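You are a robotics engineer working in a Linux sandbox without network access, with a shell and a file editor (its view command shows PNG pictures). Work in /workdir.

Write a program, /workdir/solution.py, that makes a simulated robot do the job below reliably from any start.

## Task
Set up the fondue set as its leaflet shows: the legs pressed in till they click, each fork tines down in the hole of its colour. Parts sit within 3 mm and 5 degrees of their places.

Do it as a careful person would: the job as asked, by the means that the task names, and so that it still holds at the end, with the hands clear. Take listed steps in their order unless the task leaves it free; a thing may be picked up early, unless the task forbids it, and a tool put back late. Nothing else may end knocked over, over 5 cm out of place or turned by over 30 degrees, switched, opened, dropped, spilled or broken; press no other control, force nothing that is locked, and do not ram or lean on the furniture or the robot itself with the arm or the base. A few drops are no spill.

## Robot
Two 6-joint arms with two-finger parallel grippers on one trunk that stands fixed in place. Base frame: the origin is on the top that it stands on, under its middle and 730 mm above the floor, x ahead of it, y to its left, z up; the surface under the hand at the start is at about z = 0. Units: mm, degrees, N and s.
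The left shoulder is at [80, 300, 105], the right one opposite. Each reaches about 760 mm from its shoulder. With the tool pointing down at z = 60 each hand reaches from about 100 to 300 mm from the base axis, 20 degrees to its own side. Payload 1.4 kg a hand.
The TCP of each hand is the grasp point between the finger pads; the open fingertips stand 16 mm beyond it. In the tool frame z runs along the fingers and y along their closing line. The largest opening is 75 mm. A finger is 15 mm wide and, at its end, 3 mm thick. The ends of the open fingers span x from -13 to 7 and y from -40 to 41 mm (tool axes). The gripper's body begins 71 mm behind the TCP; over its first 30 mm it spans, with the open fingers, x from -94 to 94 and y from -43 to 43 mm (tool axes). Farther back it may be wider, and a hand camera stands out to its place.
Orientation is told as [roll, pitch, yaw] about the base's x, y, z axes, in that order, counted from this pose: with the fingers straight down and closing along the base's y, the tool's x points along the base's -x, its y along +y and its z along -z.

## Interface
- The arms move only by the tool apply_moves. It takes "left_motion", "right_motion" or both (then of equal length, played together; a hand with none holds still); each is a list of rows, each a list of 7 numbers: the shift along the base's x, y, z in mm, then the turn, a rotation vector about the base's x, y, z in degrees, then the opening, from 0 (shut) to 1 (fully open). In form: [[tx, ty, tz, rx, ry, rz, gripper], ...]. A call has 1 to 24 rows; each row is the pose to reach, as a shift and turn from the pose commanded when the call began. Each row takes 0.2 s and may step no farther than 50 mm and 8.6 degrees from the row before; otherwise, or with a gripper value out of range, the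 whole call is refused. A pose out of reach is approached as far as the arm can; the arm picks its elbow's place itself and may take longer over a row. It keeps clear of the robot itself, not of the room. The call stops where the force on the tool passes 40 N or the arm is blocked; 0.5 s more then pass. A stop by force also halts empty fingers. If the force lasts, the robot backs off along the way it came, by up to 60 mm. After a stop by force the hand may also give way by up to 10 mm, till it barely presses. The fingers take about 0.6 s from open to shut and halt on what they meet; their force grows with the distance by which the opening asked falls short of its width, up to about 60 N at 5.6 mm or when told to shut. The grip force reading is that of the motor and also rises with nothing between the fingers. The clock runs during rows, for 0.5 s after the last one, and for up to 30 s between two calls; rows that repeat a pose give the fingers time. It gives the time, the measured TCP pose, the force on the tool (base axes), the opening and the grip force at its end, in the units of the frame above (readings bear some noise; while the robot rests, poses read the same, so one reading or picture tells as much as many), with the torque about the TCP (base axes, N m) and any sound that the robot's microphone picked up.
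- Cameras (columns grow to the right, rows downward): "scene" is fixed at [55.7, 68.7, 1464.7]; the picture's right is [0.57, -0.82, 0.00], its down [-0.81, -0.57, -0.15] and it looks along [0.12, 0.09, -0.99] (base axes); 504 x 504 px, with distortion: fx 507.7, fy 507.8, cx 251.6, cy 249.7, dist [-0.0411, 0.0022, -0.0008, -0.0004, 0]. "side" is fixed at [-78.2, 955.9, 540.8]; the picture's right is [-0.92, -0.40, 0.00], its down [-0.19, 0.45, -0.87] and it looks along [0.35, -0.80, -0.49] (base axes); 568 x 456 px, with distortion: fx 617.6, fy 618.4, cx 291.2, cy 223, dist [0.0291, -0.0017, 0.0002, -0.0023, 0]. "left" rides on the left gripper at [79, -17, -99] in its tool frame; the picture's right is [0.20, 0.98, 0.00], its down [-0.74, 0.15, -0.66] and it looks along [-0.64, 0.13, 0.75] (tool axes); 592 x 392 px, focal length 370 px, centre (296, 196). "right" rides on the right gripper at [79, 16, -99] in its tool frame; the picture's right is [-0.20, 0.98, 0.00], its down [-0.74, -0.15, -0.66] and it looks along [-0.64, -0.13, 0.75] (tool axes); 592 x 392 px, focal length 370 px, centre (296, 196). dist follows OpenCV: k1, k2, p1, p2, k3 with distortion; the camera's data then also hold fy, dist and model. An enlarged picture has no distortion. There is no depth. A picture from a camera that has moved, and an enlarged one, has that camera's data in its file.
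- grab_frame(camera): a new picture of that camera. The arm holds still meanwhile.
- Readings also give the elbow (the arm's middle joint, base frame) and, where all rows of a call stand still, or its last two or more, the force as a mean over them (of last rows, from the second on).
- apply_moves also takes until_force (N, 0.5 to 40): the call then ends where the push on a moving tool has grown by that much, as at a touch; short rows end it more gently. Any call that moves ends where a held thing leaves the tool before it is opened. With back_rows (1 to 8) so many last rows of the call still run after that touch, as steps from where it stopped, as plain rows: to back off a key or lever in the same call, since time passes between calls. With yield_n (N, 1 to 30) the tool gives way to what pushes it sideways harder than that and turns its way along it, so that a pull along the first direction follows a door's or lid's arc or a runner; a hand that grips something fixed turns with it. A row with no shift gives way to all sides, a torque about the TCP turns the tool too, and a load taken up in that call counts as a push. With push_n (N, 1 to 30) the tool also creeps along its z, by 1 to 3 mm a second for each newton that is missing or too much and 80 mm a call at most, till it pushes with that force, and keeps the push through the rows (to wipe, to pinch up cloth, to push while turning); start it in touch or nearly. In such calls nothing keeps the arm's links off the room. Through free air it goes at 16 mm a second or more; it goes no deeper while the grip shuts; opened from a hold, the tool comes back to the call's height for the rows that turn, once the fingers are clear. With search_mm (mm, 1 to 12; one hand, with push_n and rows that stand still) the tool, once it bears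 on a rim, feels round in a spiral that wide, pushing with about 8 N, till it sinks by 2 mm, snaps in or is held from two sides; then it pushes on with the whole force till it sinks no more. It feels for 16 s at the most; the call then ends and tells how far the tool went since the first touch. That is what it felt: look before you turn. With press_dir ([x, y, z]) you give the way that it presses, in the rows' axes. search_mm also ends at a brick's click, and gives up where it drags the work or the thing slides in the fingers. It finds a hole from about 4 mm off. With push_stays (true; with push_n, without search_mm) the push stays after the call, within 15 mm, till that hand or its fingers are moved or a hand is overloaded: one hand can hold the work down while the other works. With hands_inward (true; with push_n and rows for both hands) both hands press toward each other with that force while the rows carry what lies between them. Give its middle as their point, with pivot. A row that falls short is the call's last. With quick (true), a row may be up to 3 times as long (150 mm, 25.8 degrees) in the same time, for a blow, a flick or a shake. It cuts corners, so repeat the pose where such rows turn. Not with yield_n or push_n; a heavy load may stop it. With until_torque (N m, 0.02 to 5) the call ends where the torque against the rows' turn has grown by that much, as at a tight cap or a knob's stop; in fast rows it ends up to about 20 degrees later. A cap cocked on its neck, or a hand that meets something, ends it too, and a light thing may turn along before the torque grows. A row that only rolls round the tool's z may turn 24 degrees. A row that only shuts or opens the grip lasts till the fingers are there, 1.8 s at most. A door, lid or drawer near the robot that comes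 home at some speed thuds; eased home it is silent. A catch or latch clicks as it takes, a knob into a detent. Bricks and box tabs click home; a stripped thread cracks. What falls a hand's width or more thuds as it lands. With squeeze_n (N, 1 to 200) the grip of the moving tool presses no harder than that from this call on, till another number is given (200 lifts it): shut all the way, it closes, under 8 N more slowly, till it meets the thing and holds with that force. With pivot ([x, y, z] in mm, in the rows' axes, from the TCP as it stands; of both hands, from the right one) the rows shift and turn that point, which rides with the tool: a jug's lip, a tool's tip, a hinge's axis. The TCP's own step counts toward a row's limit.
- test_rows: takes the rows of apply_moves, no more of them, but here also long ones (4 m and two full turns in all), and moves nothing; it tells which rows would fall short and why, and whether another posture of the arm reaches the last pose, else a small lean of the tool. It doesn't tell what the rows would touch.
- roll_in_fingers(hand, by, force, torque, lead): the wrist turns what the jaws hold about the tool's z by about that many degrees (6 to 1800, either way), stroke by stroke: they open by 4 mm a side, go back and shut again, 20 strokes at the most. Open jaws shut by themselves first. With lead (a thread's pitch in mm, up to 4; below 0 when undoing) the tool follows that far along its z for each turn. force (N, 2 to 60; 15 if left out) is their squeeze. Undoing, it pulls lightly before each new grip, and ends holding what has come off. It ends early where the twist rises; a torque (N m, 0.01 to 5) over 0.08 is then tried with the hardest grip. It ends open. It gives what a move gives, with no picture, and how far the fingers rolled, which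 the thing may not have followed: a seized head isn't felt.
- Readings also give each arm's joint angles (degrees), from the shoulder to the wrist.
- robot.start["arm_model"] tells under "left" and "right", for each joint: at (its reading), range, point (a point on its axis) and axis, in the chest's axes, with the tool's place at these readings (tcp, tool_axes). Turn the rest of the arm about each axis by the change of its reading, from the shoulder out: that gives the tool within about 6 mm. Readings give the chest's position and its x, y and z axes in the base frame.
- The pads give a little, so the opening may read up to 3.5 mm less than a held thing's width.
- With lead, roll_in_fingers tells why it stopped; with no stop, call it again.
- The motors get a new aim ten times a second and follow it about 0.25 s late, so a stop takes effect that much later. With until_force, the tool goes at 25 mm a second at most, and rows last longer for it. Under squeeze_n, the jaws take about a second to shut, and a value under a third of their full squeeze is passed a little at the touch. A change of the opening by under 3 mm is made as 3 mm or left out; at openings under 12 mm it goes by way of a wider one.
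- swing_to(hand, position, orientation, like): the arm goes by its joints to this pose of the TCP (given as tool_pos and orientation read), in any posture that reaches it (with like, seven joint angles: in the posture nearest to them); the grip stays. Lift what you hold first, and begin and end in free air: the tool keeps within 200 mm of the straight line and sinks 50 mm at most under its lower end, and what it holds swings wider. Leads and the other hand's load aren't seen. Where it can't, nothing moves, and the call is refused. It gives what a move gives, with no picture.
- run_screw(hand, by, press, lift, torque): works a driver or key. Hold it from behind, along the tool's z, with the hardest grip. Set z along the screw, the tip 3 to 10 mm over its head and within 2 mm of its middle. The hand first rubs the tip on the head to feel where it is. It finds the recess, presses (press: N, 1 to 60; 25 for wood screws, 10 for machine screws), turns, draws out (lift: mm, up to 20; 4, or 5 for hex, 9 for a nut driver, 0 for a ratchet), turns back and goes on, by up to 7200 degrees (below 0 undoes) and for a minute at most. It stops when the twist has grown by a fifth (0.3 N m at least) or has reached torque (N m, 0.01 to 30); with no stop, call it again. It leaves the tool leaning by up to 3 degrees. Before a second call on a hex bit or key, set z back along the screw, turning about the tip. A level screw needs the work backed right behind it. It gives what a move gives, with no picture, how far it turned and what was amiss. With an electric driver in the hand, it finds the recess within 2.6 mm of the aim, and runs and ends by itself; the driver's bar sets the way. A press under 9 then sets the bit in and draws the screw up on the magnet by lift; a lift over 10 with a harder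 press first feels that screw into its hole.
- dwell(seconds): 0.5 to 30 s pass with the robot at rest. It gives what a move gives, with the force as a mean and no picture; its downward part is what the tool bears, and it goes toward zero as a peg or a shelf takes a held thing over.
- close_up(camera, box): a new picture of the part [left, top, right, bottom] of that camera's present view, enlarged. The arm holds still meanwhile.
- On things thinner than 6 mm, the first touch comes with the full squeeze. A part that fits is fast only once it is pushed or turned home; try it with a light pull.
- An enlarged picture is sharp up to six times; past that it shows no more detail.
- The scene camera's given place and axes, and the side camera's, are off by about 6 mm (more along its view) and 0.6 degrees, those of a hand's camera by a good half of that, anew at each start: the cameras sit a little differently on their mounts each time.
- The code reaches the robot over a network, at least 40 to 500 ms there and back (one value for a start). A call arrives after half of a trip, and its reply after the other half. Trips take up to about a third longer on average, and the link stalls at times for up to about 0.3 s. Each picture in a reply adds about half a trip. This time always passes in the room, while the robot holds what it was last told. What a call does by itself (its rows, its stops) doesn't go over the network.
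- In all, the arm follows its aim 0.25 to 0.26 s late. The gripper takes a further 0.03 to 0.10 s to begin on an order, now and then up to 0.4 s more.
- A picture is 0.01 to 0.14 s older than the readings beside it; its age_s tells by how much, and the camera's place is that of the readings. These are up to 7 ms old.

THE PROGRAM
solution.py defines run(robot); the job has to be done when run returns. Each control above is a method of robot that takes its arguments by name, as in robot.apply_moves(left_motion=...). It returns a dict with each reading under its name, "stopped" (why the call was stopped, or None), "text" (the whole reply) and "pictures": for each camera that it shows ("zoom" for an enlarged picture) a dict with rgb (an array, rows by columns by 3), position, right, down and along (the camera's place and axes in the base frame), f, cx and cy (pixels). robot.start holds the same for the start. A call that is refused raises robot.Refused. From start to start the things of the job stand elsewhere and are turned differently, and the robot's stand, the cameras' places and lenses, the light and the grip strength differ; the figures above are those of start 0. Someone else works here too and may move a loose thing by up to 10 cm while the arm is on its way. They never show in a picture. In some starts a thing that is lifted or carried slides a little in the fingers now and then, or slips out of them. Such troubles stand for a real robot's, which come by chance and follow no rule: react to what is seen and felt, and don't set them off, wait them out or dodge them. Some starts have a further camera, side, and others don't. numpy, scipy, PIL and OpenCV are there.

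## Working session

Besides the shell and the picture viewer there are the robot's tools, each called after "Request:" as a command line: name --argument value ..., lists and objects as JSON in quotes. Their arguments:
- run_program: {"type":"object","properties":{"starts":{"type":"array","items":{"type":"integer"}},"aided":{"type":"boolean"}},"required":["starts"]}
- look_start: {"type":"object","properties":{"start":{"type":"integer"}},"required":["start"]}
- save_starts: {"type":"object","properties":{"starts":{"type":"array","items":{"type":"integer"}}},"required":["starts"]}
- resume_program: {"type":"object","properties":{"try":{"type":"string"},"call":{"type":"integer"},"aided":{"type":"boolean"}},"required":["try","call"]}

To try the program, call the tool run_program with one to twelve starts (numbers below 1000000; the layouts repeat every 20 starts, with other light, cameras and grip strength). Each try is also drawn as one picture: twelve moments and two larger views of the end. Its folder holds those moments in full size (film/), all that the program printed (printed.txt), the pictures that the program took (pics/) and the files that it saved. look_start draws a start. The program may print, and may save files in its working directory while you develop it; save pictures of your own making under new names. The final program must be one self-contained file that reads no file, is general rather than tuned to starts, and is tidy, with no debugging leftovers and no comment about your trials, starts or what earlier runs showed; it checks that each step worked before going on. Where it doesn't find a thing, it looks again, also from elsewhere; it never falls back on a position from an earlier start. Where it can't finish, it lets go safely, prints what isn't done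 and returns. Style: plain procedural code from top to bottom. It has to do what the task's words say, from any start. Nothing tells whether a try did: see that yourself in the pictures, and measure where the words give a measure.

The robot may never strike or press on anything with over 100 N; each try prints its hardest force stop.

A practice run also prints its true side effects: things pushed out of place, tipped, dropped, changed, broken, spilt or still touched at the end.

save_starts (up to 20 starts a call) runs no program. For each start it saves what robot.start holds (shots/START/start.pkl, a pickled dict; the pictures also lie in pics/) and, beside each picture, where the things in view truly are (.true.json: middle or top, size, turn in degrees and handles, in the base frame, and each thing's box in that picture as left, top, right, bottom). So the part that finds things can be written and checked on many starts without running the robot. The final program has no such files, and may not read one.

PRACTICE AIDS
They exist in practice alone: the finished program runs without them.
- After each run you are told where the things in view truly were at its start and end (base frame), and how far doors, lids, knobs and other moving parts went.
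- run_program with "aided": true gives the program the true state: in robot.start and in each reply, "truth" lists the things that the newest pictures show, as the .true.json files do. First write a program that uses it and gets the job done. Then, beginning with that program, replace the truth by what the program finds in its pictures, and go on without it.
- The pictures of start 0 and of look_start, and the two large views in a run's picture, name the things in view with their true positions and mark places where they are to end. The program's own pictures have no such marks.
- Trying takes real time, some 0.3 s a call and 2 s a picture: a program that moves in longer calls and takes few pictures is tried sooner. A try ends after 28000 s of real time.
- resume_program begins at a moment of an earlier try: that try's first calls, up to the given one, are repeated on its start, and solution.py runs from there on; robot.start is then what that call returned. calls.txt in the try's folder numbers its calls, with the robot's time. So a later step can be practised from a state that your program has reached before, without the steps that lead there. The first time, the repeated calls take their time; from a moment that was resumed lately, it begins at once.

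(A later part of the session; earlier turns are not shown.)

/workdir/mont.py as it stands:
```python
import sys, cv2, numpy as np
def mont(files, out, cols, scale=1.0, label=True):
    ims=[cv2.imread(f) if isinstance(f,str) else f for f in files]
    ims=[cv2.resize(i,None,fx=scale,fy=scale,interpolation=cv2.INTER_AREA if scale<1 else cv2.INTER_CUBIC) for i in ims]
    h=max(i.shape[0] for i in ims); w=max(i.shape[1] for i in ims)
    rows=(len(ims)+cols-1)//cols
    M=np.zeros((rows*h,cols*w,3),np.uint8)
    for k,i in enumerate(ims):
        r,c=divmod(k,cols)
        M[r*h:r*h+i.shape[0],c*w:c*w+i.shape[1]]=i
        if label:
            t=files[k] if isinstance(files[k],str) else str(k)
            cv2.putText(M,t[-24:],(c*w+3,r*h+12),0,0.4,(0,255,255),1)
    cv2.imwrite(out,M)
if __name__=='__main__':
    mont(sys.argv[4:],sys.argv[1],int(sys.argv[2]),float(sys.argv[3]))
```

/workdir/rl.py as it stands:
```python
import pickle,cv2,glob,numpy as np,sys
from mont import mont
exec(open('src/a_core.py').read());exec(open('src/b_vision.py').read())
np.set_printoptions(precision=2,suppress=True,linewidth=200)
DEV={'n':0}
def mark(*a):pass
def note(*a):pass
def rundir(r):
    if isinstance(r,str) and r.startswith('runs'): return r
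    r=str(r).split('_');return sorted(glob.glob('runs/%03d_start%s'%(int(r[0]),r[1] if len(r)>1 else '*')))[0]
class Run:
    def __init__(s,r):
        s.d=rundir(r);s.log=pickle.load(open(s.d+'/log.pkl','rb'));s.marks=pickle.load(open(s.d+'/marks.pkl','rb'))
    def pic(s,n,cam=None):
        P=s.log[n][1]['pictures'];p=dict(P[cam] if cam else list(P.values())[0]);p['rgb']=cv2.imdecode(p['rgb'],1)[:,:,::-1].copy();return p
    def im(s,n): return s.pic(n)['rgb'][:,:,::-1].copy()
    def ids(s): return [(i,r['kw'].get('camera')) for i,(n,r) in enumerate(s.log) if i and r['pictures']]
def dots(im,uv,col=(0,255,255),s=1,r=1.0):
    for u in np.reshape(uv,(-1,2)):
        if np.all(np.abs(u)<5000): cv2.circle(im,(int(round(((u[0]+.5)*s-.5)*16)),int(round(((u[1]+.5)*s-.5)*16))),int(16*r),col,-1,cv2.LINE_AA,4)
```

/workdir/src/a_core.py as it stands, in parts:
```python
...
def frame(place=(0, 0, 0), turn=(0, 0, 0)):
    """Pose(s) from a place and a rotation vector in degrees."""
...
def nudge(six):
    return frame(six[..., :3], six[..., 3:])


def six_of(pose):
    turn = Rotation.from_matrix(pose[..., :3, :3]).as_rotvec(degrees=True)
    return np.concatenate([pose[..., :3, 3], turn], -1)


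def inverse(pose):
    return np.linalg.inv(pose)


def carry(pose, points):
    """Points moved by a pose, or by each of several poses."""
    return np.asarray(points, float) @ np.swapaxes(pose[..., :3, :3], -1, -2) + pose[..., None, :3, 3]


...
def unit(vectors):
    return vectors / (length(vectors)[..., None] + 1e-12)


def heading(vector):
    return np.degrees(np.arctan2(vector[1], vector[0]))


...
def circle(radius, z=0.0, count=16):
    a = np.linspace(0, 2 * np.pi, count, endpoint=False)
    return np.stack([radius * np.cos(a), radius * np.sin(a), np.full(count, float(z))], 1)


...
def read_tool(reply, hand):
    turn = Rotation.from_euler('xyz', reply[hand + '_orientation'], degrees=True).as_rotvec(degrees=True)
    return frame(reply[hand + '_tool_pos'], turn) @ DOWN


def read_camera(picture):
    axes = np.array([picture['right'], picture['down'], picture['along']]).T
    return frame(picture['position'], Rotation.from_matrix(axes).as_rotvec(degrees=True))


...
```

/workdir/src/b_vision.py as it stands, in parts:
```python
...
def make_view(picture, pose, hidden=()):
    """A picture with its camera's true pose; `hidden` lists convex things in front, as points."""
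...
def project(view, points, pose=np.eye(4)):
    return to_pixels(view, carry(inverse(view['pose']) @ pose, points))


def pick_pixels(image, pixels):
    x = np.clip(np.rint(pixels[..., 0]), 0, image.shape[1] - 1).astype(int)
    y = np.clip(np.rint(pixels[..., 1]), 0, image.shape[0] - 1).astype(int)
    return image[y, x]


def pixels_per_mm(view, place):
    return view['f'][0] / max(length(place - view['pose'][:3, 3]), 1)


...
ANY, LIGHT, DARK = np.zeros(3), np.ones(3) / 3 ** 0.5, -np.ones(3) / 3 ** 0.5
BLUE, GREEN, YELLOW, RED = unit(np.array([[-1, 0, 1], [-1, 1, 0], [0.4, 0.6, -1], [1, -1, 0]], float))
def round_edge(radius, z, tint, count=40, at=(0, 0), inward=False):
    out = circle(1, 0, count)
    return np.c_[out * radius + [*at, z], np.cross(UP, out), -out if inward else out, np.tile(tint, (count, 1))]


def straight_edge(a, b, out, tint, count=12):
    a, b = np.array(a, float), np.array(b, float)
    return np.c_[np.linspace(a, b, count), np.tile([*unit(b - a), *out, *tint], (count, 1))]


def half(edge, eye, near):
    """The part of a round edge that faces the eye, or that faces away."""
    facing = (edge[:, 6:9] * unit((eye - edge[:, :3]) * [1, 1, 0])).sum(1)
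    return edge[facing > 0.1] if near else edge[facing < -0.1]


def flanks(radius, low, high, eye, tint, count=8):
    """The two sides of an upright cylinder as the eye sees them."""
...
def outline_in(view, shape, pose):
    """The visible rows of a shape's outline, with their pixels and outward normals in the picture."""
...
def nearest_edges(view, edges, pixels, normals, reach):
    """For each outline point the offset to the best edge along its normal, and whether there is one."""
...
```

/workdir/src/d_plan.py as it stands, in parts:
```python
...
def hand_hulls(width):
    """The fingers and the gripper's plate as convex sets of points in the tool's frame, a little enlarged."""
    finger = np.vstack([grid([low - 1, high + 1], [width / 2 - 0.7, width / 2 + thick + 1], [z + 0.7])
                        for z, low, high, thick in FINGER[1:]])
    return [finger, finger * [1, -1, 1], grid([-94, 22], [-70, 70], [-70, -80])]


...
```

```bash
cd /workdir && grep " play " runs/009_start20/notes.txt | awk -F'[][]' '($2>=134 && $2<=153)||($2>=226&&$2<=235)||($2>=246&&$2<=264)||($2>=276&&$2<=293)' | sed 's/play left//' | cut -c1-260; grep -il "click\|sound" runs/009_start20/*; python3 show.py 9 3 0.9 118 122 127 133 134 150 241 245 250 256 257 262
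```

```text
[135]  6 191.40 at [437.46 264.35 103.95] lag [1.16 0.52 0.29] F [5.7, -0.4, 3.8] w 14.60 59.90  
[136]  2 192.50 at [437.37 265.04 103.53] lag [1.09 1.24 1.89] F [7.3, -1.4, 4.6] w 14.60 60.00  
[137]  2 193.50 at [437.18 264.65 102.92] lag [0.92 0.85 3.29] F [4.4, -0.2, 7.6] w 14.60 59.90  
[138]  2 194.60 at [436.89 264.65 102.29] lag [0.65 0.86 4.69] F [5.3, 0.6, 11.7] w 14.60 60.40  
[139]  2 195.60 at [436.89 264.65 101.9 ] lag [0.68 0.87 6.29] F [0.8, 1.1, 11.7] w 14.60 60.40  
[140]  2 196.70 at [437.01 264.96 100.87] lag [0.8  1.18 7.29] F [5.1, -0.8, 16.1] w 14.60 59.70  heard: snap
[141]  2 197.70 at [436.92 264.76 100.56] lag [0.73 0.99 8.99] F [4.1, 0.4, 17.5] w 14.60 59.80  
[142]  2 198.80 at [436.53 264.47 100.15] lag [ 0.36  0.7  10.59] F [3.1, 0.3, 21.6] w 14.60 60.10  
[143]  2 199.80 at [435.85 265.27  98.55] lag [-0.32  1.52 10.99] F [2.0, -0.4, 23.9] w 14.60 60.00  
[144]  2 200.90 at [435.16 264.68  97.86] lag [-0.99  0.93 12.29] F [1.8, -0.3, 25.2] w 14.60 60.20  
[145]  2 201.90 at [435.19 264.59  96.35] lag [-0.96  0.84 12.79] F [-1.6, 0.2, 26.6] w 14.60 60.10  
[146]  2 203.00 at [435.2  265.58  95.46] lag [-0.93  1.85 13.89] F [2.2, 0.0, 28.9] w 14.60 59.80  
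[147]  2 204.10 at [435.22 264.7   93.85] lag [-0.91  0.96 14.28] F [-0.3, 0.2, 28.4] w 14.60 60.60  
[148]  2 205.10 at [435.03 264.21  93.34] lag [-1.08  0.47 15.78] F [2.1, 0.4, 31.3] w 14.60 60.20  
[149]  2 206.20 at [435.13 264.31  92.93] lag [-0.95  0.58 17.38] F [2.0, -0.3, 35.4] w 14.60 59.90  
[151]  6 208.30 at [437.54 264.66 100.38] lag [2.5 0.4 7.6] F [3.0, 0.9, 17.0] w 14.60 60.20  
[152]  2 210.30 at [437.92 265.14 102.06] lag [2.9 0.9 9.3] F [0.2, -0.4, 0.5] w 25.60 0.10  
[153]  8 212.60 at [435.66 264.99 147.26] lag [ 0.52  0.69 -0.66] F [-7.0, 0.6, -3.1] w 25.60 0.10  
[226]  2 302.60 at [349.12 216.    97.01] lag [-0.54  1.55 10.48] F [2.2, -1.2, 28.5] w 14.60 60.00  
[227]  2 303.70 at [349.14 215.52  95.51] lag [-0.51  1.05 10.97] F [1.7, -0.9, 29.5] w 14.60 60.30  
[228]  2 304.70 at [348.95 215.52  94.8 ] lag [-0.69  1.06 12.27] F [0.3, -0.6, 31.3] w 14.60 60.00  
[229]  2 305.80 at [349.05 215.92  94.29] lag [-0.56  1.47 13.77] F [4.0, -1.6, 39.0] w 14.60 60.30  
[230]  2 306.90 at [349.25 216.21  93.89] lag [-0.34  1.78 15.37] F [0.7, -1.2, 37.8] w 14.60 59.90  
[231]  2 307.90 at [350.89 215.6   97.9 ] lag [ 1.39  1.18 21.46] F [-2.8, 1.4, 10.4] w 14.60 60.50  stops so far: 1, the hardest at 40 N | stopped in row 2 (left hand): the force on the tool passed its limit at 40 N (the readings are from after the stop); the
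[233]  2 309.20 at [350.89 215.6   97.9 ] lag [0. 0. 0.] F [-3.6, 1.4, 10.6] w 14.60 60.10  stops so far: 1, the hardest at 40 N
[234]  2 310.90 at [350.98 215.7   98.38] lag [0.1 0.1 0.5] F [1.1, 0.2, 1.2] w 25.60 0.10  stops so far: 1, the hardest at 40 N
[235]  8 313.10 at [348.13 215.34 148.35] lag [-2.83 -0.3  -4.62] F [-4.0, 1.2, -3.6] w 25.60 0.10  stops so far: 1, the hardest at 40 N
[246]  6 332.50 at [380.54 -29.75  25.91] lag [-1.36  0.77 -3.81] F [2.8, -2.6, 5.0] w 28.50 0.00  stops so far: 1, the hardest at 40 N
[247]  2 333.80 at [380.14 -29.46  25.89] lag [-1.76  1.07 -3.81] F [3.6, -3.6, 5.6] w 11.50 60.00 {'squeeze_n': 200} stops so far: 1, the hardest at 40 N
[248]  7 335.80 at [380.39 -30.37  69.16] lag [-1.54  0.16 -5.53] F [-7.4, 7.2, -2.9] w 11.50 60.20  stops so far: 1, the hardest at 40 N
[251]  13 339.60 at [365.8  216.95 153.12] lag [-2.18 -1.84 -6.06] F [4.0, -1.0, 0.8] w 11.40 59.70  stops so far: 1, the hardest at 40 N
[253]  5 341.50 at [365.31 219.55 137.78] lag [-2.55 -0.09 -5.39] F [5.6, -2.0, 1.7] w 11.40 59.80  stops so far: 1, the hardest at 40 N
[255]  2 343.10 at [365.91 219.36 137.38] lag [-2.15 -0.37 -5.94] F [-1.9, 0.3, -1.5] w 11.40 59.80  stops so far: 1, the hardest at 40 N
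[258]  5 345.20 at [367.08 219.31 124.54] lag [-0.81 -0.16 -2.79] F [3.6, -0.8, 7.8] w 11.50 60.00  stops so far: 1, the hardest at 40 N
[259]  2 346.30 at [366.99 219.21 124.13] lag [-0.88 -0.25 -1.19] F [4.2, -0.7, 10.7] w 11.50 60.10  stops so far: 1, the hardest at 40 N
[260]  2 347.30 at [366.89 218.82 124.01] lag [-0.95 -0.65  0.71] F [1.1, -0.8, 13.9] w 11.50 59.70  stops so far: 1, the hardest at 40 N
[261]  2 348.40 at [367.1  219.31 123.51] lag [-0.73 -0.14  2.21] F [0.4, -0.9, 17.5] w 11.40 60.10  stops so far: 1, the hardest at 40 N
[263]  2 349.70 at [366.9  219.32 123.89] lag [-0.2  0.   0.4] F [-1.8, -0.6, 11.3] w 11.40 60.00  stops so far: 1, the hardest at 40 N
[264]  2 351.40 at [366.79 219.51 124.27] lag [-0.3  0.2  0.8] F [1.2, -0.6, 1.2] w 20.30 0.10  stops so far: 1, the hardest at 40 N
[276]  7 370.80 at [355.62 551.44  63.41] lag [-2.17 -0.29 -5.12] F [-0.6, 0.8, 0.8] w 24.30 0.00  stops so far: 1, the hardest at 40 N
[277]  2 372.00 at [357.62 550.35  63.7 ] lag [-0.17 -1.39 -4.82] F [-1.0, -0.9, 2.2] w 5.80 60.10 {'squeeze_n': 200} stops so far: 1, the hardest at 40 N
[278]  7 374.10 at [354.19 553.65 111.23] lag [-3.61  1.91 -7.39] F [-2.9, -3.0, -5.2] w 5.40 60.30  stops so far: 1, the hardest at 40 N
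[281]  12 377.70 at [340.2  311.58 189.38] lag [-5.55  2.71 -7.61] F [4.0, 0.7, -0.8] w 5.40 59.60  stops so far: 1, the hardest at 40 N
[283]  5 379.60 at [339.81 309.76 174.54] lag [-6.44  1.61 -5.62] F [2.1, 1.9, 5.0] w 5.40 59.80  stops so far: 1, the hardest at 40 N
[285]  2 380.90 at [340.31 309.66 174.54] lag [-5.75  1.75 -5.62] F [-3.7, 0.8, -1.3] w 5.40 60.10  stops so far: 1, the hardest at 40 N
[288]  5 383.00 at [339.82 310.97 167.66] lag [-6.36  3.16  2.57] F [-4.6, 2.5, 22.7] w 5.40 60.30  stops so far: 1, the hardest at 40 N
[289]  2 384.10 at [339.24 310.6  166.05] lag [-6.93  2.78  2.97] F [-4.6, 4.1, 24.2] w 5.40 60.30  stops so far: 1, the hardest at 40 N
[291]  3 385.60 at [339.72 311.84 168.36] lag [0.5 1.3 2.4] F [-2.3, 0.8, 19.5] w 5.40 60.00  stops so far: 1, the hardest at 40 N
[292]  2 388.10 at [340.79 311.21 171.78] lag [1.6 0.7 5.9] F [-0.2, -0.1, 0.3] w 14.60 0.60  stops so far: 1, the hardest at 40 N
[293]  7 390.10 at [336.43 309.93 210.48] lag [-2.88 -0.67 -5.63] F [-1.6, 0.6, -2.1] w 14.60 0.00  stops so far: 1, the hardest at 40 N
runs/009_start20/solution.py
[118, 122, 127, 133, 134, 150, 241, 245, 250, 256, 257, 262]grep: runs/009_start20/film: Is a directory
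grep: runs/009_start20/pics: Is a directory
```

View /workdir/v/a.png

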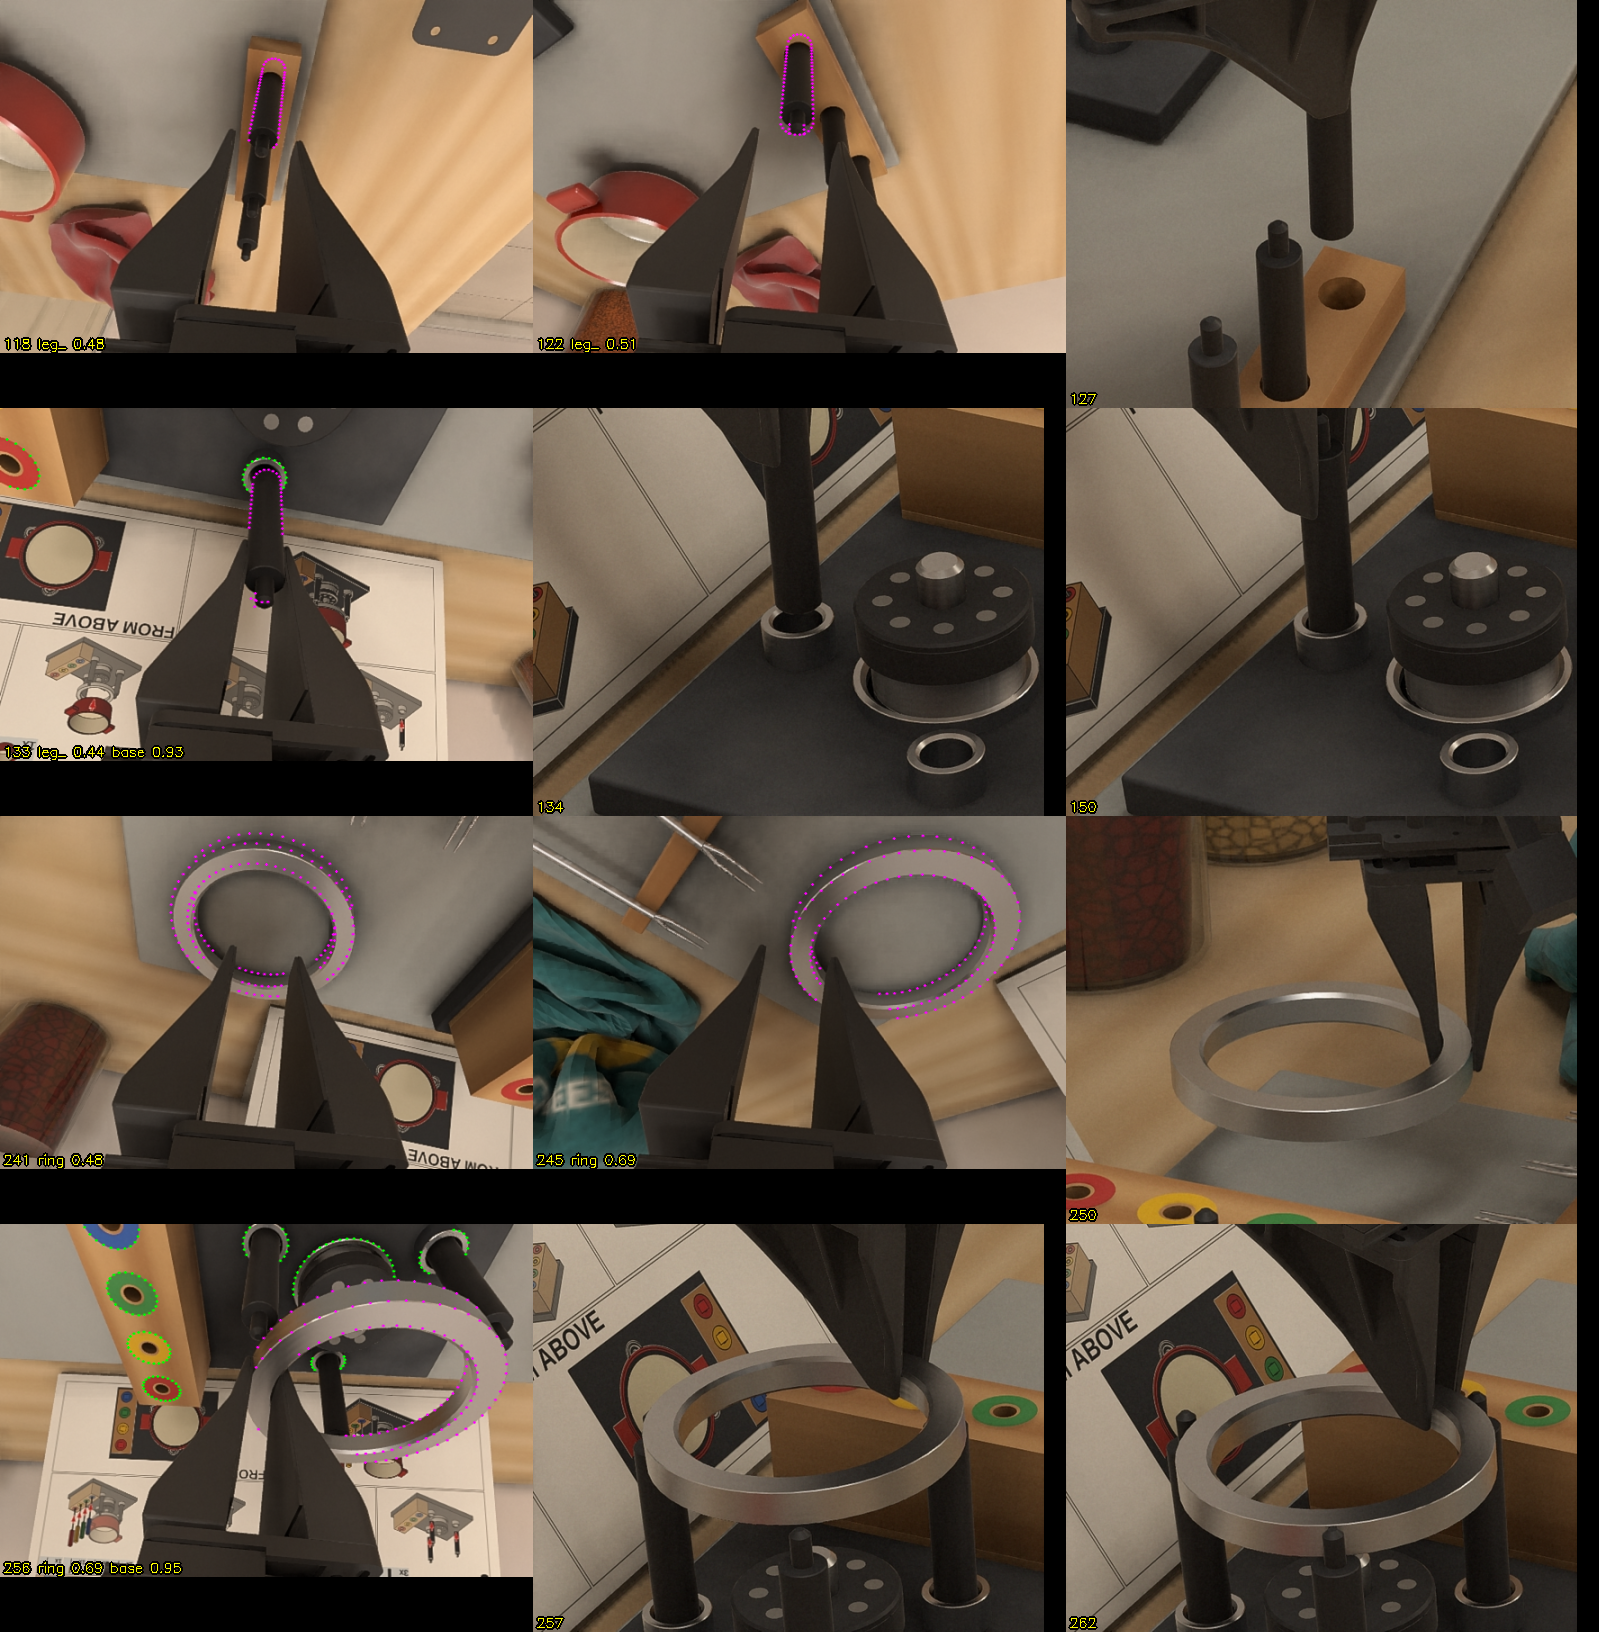

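```bash
cd /workdir && python3 show.py 9 3 0.9 269 271 275 279 280 286 287 290 294; python3 - <<'E'
from rl import *
R=Run('9')
r=R.log[140][1];print([k for k in r if not k.startswith(('left','right'))], {k:r[k] for k in r if 'sound' in k or 'heard' in k})
for i,(n,r) in enumerate(R.log):
    if 'heard' in r.get('text',''): print(i,[l for l in r['text'].split('\n') if 'heard' in l], r['left_contact_force'])
print(R.log[231][1]['stopped'])
E
```

```text
[269, 271, 275, 279, 280, 286, 287, 290, 294]
['stopped', 'text', 'clock', 'chest position', 'chest axes', 'heard', 'truth', 'pictures', 'kw'] {'heard': 'snap'}
140 ['heard: snap'] [5.1, -0.8, 16.1]
177 ['heard: snap'] [3.3, 0.6, 15.7]
222 ['heard: snap'] [-0.3, 0.2, 15.8]
stopped in row 2 (left hand): the force on the tool passed its limit at 40 N (the readings are from after the stop); the commanded pose is now the measured one
```

View /workdir/v/a.png

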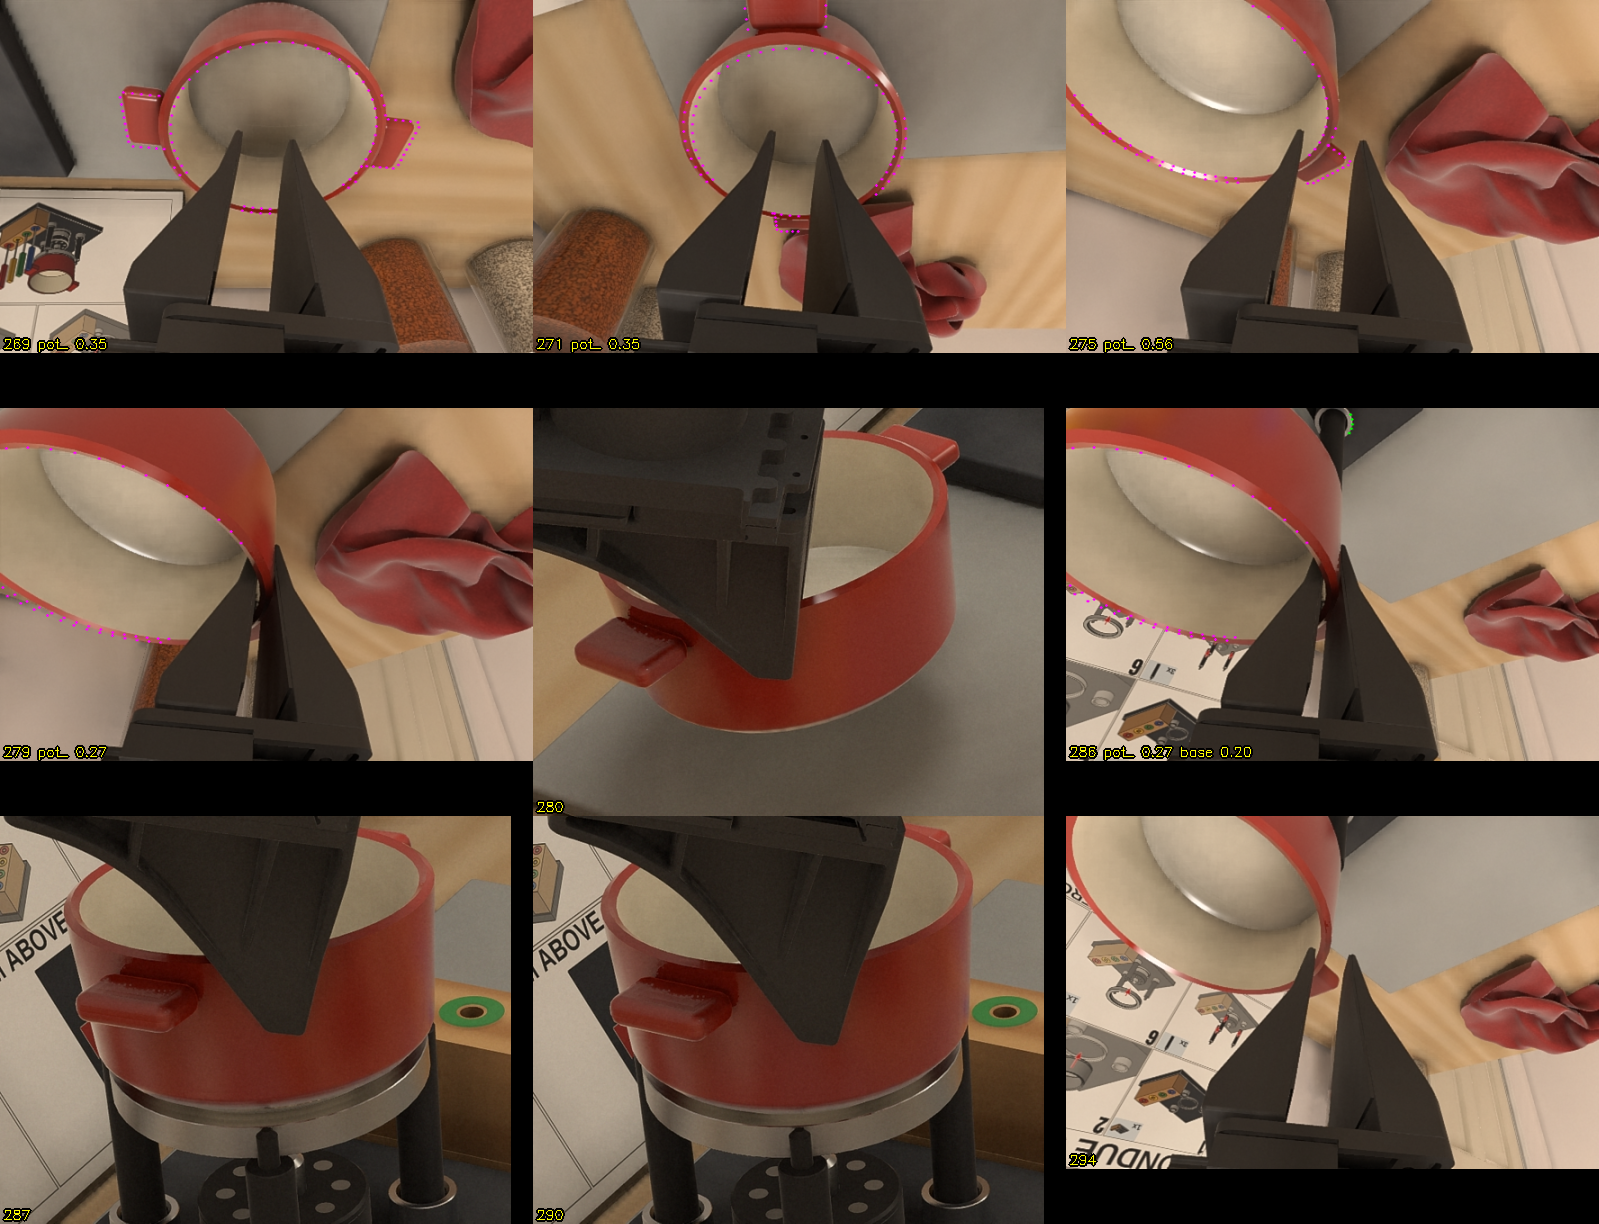

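```bash
cd /workdir && cat > dims.py <<'E'
# joint fit of edge dimensions and poses
from rl import *
for f in ('c_parts','d_plan'): exec(open(f'src/{f}.py').read())
from scipy.sparse import lil_matrix
def groups(runs,shape_name):
    out=[]
    for r in runs:
        R=Run(r);last={}
        for _,k,d in R.marks:
            if k=='fit' and d[0][4]==shape_name: last[tuple(f[0] for f in d)]=d
        for ids,d in last.items():
            vs=[]
            for f in d:
                n=f[0];hand=R.log[n][1]['kw']['camera']
                if hand=='scene': continue
                w=[R.log[j][1][hand+'_width'] for j in range(n+1) if hand+'_width' in R.log[j][1]][-1]
                cam=inverse(read_tool(R.log[0][1],hand))@read_camera(R.pic(0,hand))
                tool=f[6]@inverse(cam)
                v=make_view(R.pic(n),f[6],[carry(tool,h) for h in hand_hulls(w)]);v['id']=(r,n);v['w']=w;v['force']=[R.log[j][1][hand+'_grasp_force'] for j in range(n+1) if hand+'_width' in R.log[j][1]][-1];vs.append(v)
            if vs: out.append((vs,d[0][7]))
    return out
def solve(G,make,p0,free,spread,reaches=(2,1.4,1,.7,.6),level=None,show=None,sc=1.3):
    p=dict(p0);poses=[g[1].copy() for g in G];names=list(free)
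    for reach in reaches:
        rows=[];rhs=[];stats={}
        for gi,(vs,_) in enumerate(G):
            for v in vs:
                eye=carry(inverse(poses[gi]),[v['pose'][:3,3]])[0];parts=make(p,eye)
                lab=np.concatenate([[k]*len(e) for k,e in parts.items()]);sh=lambda e:np.vstack(list(make(p,e).values()))
                E,px,nr=outline_in(v,sh,poses[gi]);seen=pick_pixels(v['clear'],px)>0;s=pixels_per_mm(v,poses[gi][:3,3])
                off,found=nearest_edges(v,E,px,nr,max(round(reach*s*2)/2,1.5));ok=seen&found
                J=np.zeros((len(E),len(names)+6*len(G)))
                for k,nm in enumerate(names):
                    E2=np.vstack(list(make(dict(p,**{nm:p[nm]+.01}),eye).values()))
                    if len(E2)==len(E): J[:,k]=((project(v,E2[:,:3],poses[gi])-px)*nr).sum(1)/.01
                mv=project(v,E[:,:3],poses[gi]@nudge(np.eye(6)*.01));J[:,len(names)+6*gi:len(names)+6*gi+6]=((mv-px)*nr).sum(-1).T/.01
                rows.append(J[ok]/s);rhs.append(off[ok]/s)
                for k in parts: m=lab==k;stats.setdefault(k,[]).append((seen[m].sum(),off[ok&m]/s))
        J=np.vstack(rows)/.2;b=np.concatenate(rhs)/.2
        pri=np.concatenate([[free[n] for n in names]]+[spread]*len(G));cur=np.concatenate([[p[n]-p0[n] for n in names]]+[six_of(inverse(g[1])@P) for g,P in zip(G,poses)]);x=np.zeros(len(pri))
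        for it in range(8):
            w=1/(1+((b-J@x)/max(reach*2,1.2))**2)**2
            x=np.linalg.solve(J.T@(J*w[:,None])+np.diag(pri**-2.),J.T@(w*b)-cur/pri**2)
        for k,n in enumerate(names): p[n]+=x[k]
        for gi in range(len(G)): poses[gi]=poses[gi]@nudge(x[len(names)+6*gi:][:6])
    print({k:round(float(v),2) for k,v in p.items()})
    for k,st in stats.items():
        o=np.concatenate([s[1] for s in st]);n=max(sum(s[0] for s in st),1)
        if len(o): print('  %-8s n=%d good=%.2f median=%.2f'%(k,n,(abs(o)<.3).sum()/n,np.median(o)))
    ims=[]
    for gi,(vs,_) in enumerate(G):
        for v in vs:
            if show and v['id'] in show:
                px=outline_in(v,lambda e:np.vstack(list(make(p,e).values())),poses[gi])[1];px=px[pick_pixels(v['clear'],px)>0]
                im=cv2.resize(np.clip(v['rgb'][:,:,::-1]*1.3,0,255).astype(np.uint8),None,fx=sc,fy=sc,interpolation=cv2.INTER_CUBIC);dots(im,px,(0,255,0),sc,.8)
                lo=np.maximum(px.min(0)-10,0)*sc;hi=(px.max(0)+10)*sc;ims.append(im[int(lo[1]):int(hi[1]),int(lo[0]):int(hi[0])])
    return p,poses,ims
def levelled(G,z):
    out=[]
    for vs,P in G:
        if vs[0]['force']<20:
            eye=vs[0]['pose'][:3,3];top=carry(P,[[0,0,z[1]]])[0];top=eye+(top-eye)*(z[0]+z[1]-eye[2])/(top[2]-eye[2]);P=frame([*top[:2],z[0]],[0,0,heading(P[:2,0])]);out.append((vs,P))
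    return out
E
cat > t3.py <<'E'
from dims import *
N=lambda e,eye:half(e,eye,True);F=lambda e,eye:half(e,eye,False)
S=[3,3,.15,.1,.1,3];ims=[]
def pot(p,eye):
    rim=round_edge(p['ro'],p['zo'],RED,60);inn=round_edge(p['ri'],p['zi'],RED,60,inward=True)
    return dict(inn_far=N(round_edge(p['ri2'],p['zi2'],RED,60,inward=True),eye),inn_near=F(inn,eye),rim=F(rim[abs(rim[:,0])>22],eye),bot=N(round_edge(p['rb'],p['zb'],RED,60),eye),
      hs=np.vstack([straight_edge([x*p['hw'],y*64,p['hz']],[x*p['hw'],y*75,p['hz']],[x,0,0],RED,5) for x in (-1,1) for y in (-1,1)]),
      he=np.vstack([straight_edge([-12,y*p['hl'],p['hz']],[12,y*p['hl'],p['hz']],[0,y,0],RED,6) for y in (-1,1)]))
G=levelled(groups(['9'],'pot_shape'),(10,62))
ims+=solve(G,pot,dict(ro=58.3,zo=62,ri=54.5,zi=62.5,ri2=54.5,zi2=62,rb=55,zb=10,hw=17,hl=78.5,hz=55),dict(ro=.3,zo=.7,ri=1,zi=.2,ri2=1,zi2=1,rb=2,zb=3,hw=1,hl=.3,hz=3),S,(3,2,2,1.4,1,.7),show=[('9',269),('9',271),('9',275)],sc=1.7)[2]
def ring(p,eye):
    return dict(top_near=N(round_edge(p['ro'],p['zt'],ANY,60),eye),top_far=F(round_edge(p['ro'],p['zt'],ANY,60),eye),bot=N(round_edge(p['ro'],p['zb'],ANY,60),eye),
      in_near=N(round_edge(p['rc'],p['zc'],ANY,60),eye),in_far=F(round_edge(p['rc'],p['zc'],ANY,60),eye),ch_far=F(round_edge(p['ri'],p['zi'],ANY,60),eye),inb=F(round_edge(p['ri'],p['zb'],ANY,60),eye))
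G=levelled(groups(['9'],'ring_shape'),(10,12))
ims+=solve(G,ring,dict(ro=54,zt=12,zb=0,rc=44,zc=12,ri=42,zi=10),dict(ro=.3,zt=.2,zb=.3,rc=1,zc=.2,ri=1,zi=1),S,show=[('9',239),('9',243)],sc=2.3)[2]
def cup(p,eye):
    return dict(top_near=N(round_edge(p['ro'],p['zt'],ANY),eye),top_far=F(round_edge(p['ro'],p['zt'],ANY),eye),bot=N(round_edge(p['ro'],p['zb'],ANY),eye),
      in_near=N(round_edge(p['ri'],p['zt'],ANY),eye),in_far=F(round_edge(p['ri'],p['zt'],ANY),eye),floor=F(round_edge(p['rf'],p['zf'],ANY),eye),fl=flanks(p['ro'],3,25,eye,ANY,5))
G=levelled(groups(['8','9'],'cup_shape'),(10,28))
ims+=solve(G,cup,dict(ro=26,zt=28,zb=0,ri=23.5,rf=23.5,zf=4),dict(ro=.3,zt=.2,zb=.5,ri=1,rf=.5,zf=1),S,(1.2,1,.7,.6),show=[('9',31),('9',37),('8',76)],sc=3.2)[2]
def tin(p,eye):
    return dict(far=F(round_edge(p['ro'],p['zt'],YELLOW),eye),bot=N(round_edge(p['ro'],p['zb'],YELLOW),eye),blue=round_edge(p['rb'],30,BLUE),fl=flanks(p['ro'],3,25,eye,YELLOW,5))
G=levelled(groups(['8','9'],'tin_shape'),(10,30))
ims+=solve(G,tin,dict(ro=21.5,zt=29,zb=0,rb=18.5),dict(ro=.5,zt=1,zb=.5,rb=1),S,show=[('9',66)],sc=3.2)[2]
def lid(p,eye):
    return dict(far=F(round_edge(p['ro'],p['zt'],DARK),eye),bot=N(round_edge(p['ro'],p['zb'],DARK),eye),dots=np.vstack([round_edge(p['rd'],p['zd'],LIGHT,8,s[:2]) for s in circle(p['R'],0,8) if (s@unit(eye*[1,1,0]))>-14]),knob=round_edge(p['rk'],p['zk'],LIGHT,16))
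G=levelled(groups(['8','9'],'lid_shape'),(0,15))
ims+=solve(G,lid,dict(ro=30,zt=15,zb=0,rd=3.3,zd=16,R=20,rk=7,zk=30),dict(ro=.3,zt=2,zb=.5,rd=1,zd=2,R=1,rk=1,zk=.5),S,show=[('9',93)],sc=3.2)[2]
mont(ims,'v/a.png',3,1,False)
E
python3 t3.py
```

```text
{'ro': 60.07, 'zo': 63.65, 'ri': 55.02, 'zi': 62.56, 'ri2': 55.24, 'zi2': 63.83, 'rb': 55.61, 'zb': 13.93, 'hw': 18.06, 'hl': 78.35, 'hz': 56.21}
  inn_far  n=94 good=0.86 median=-0.00
  inn_near n=52 good=0.65 median=-0.01
  rim      n=72 good=0.60 median=0.01
  bot      n=39 good=0.44 median=0.02
  hs       n=36 good=0.44 median=0.01
  he       n=28 good=0.64 median=0.03
{'ro': 54.14, 'zt': 11.93, 'zb': -0.12, 'rc': 43.84, 'zc': 12.04, 'ri': 42.22, 'zi': 10.62}
  top_near n=72 good=0.51 median=0.11
  top_far  n=109 good=0.76 median=0.00
  bot      n=67 good=0.42 median=0.04
  in_near  n=85 good=0.68 median=0.01
  in_far   n=104 good=0.84 median=-0.00
  ch_far   n=99 good=0.74 median=-0.01
  inb      n=108 good=0.31 median=0.30
{'ro': 26.02, 'zt': 27.97, 'zb': 1.43, 'ri': 24.19, 'rf': 23.13, 'zf': 5.09}
  top_near n=93 good=0.30 median=0.16
  top_far  n=134 good=0.85 median=-0.02
  bot      n=89 good=0.43 median=-0.16
  in_near  n=94 good=0.82 median=-0.03
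  in_far   n=133 good=0.68 median=0.03
  floor    n=131 good=0.54 median=-0.01
  fl       n=60 good=0.65 median=0.05
{'ro': 21.17, 'zt': 29.65, 'zb': 1.44, 'rb': 18.41}
  far      n=130 good=0.95 median=0.00
  bot      n=97 good=0.87 median=0.01
  blue     n=240 good=0.95 median=-0.00
  fl       n=60 good=0.40 median=-0.14
{'ro': 29.56, 'zt': 17.15, 'zb': 2.37, 'rd': 3.41, 'zd': 18.35, 'R': 19.95, 'rk': 8.08, 'zk': 29.83}
  far      n=129 good=0.94 median=0.01
  bot      n=85 good=1.00 median=-0.02
  dots     n=286 good=0.99 median=-0.00
  knob     n=96 good=0.88 median=-0.01
```

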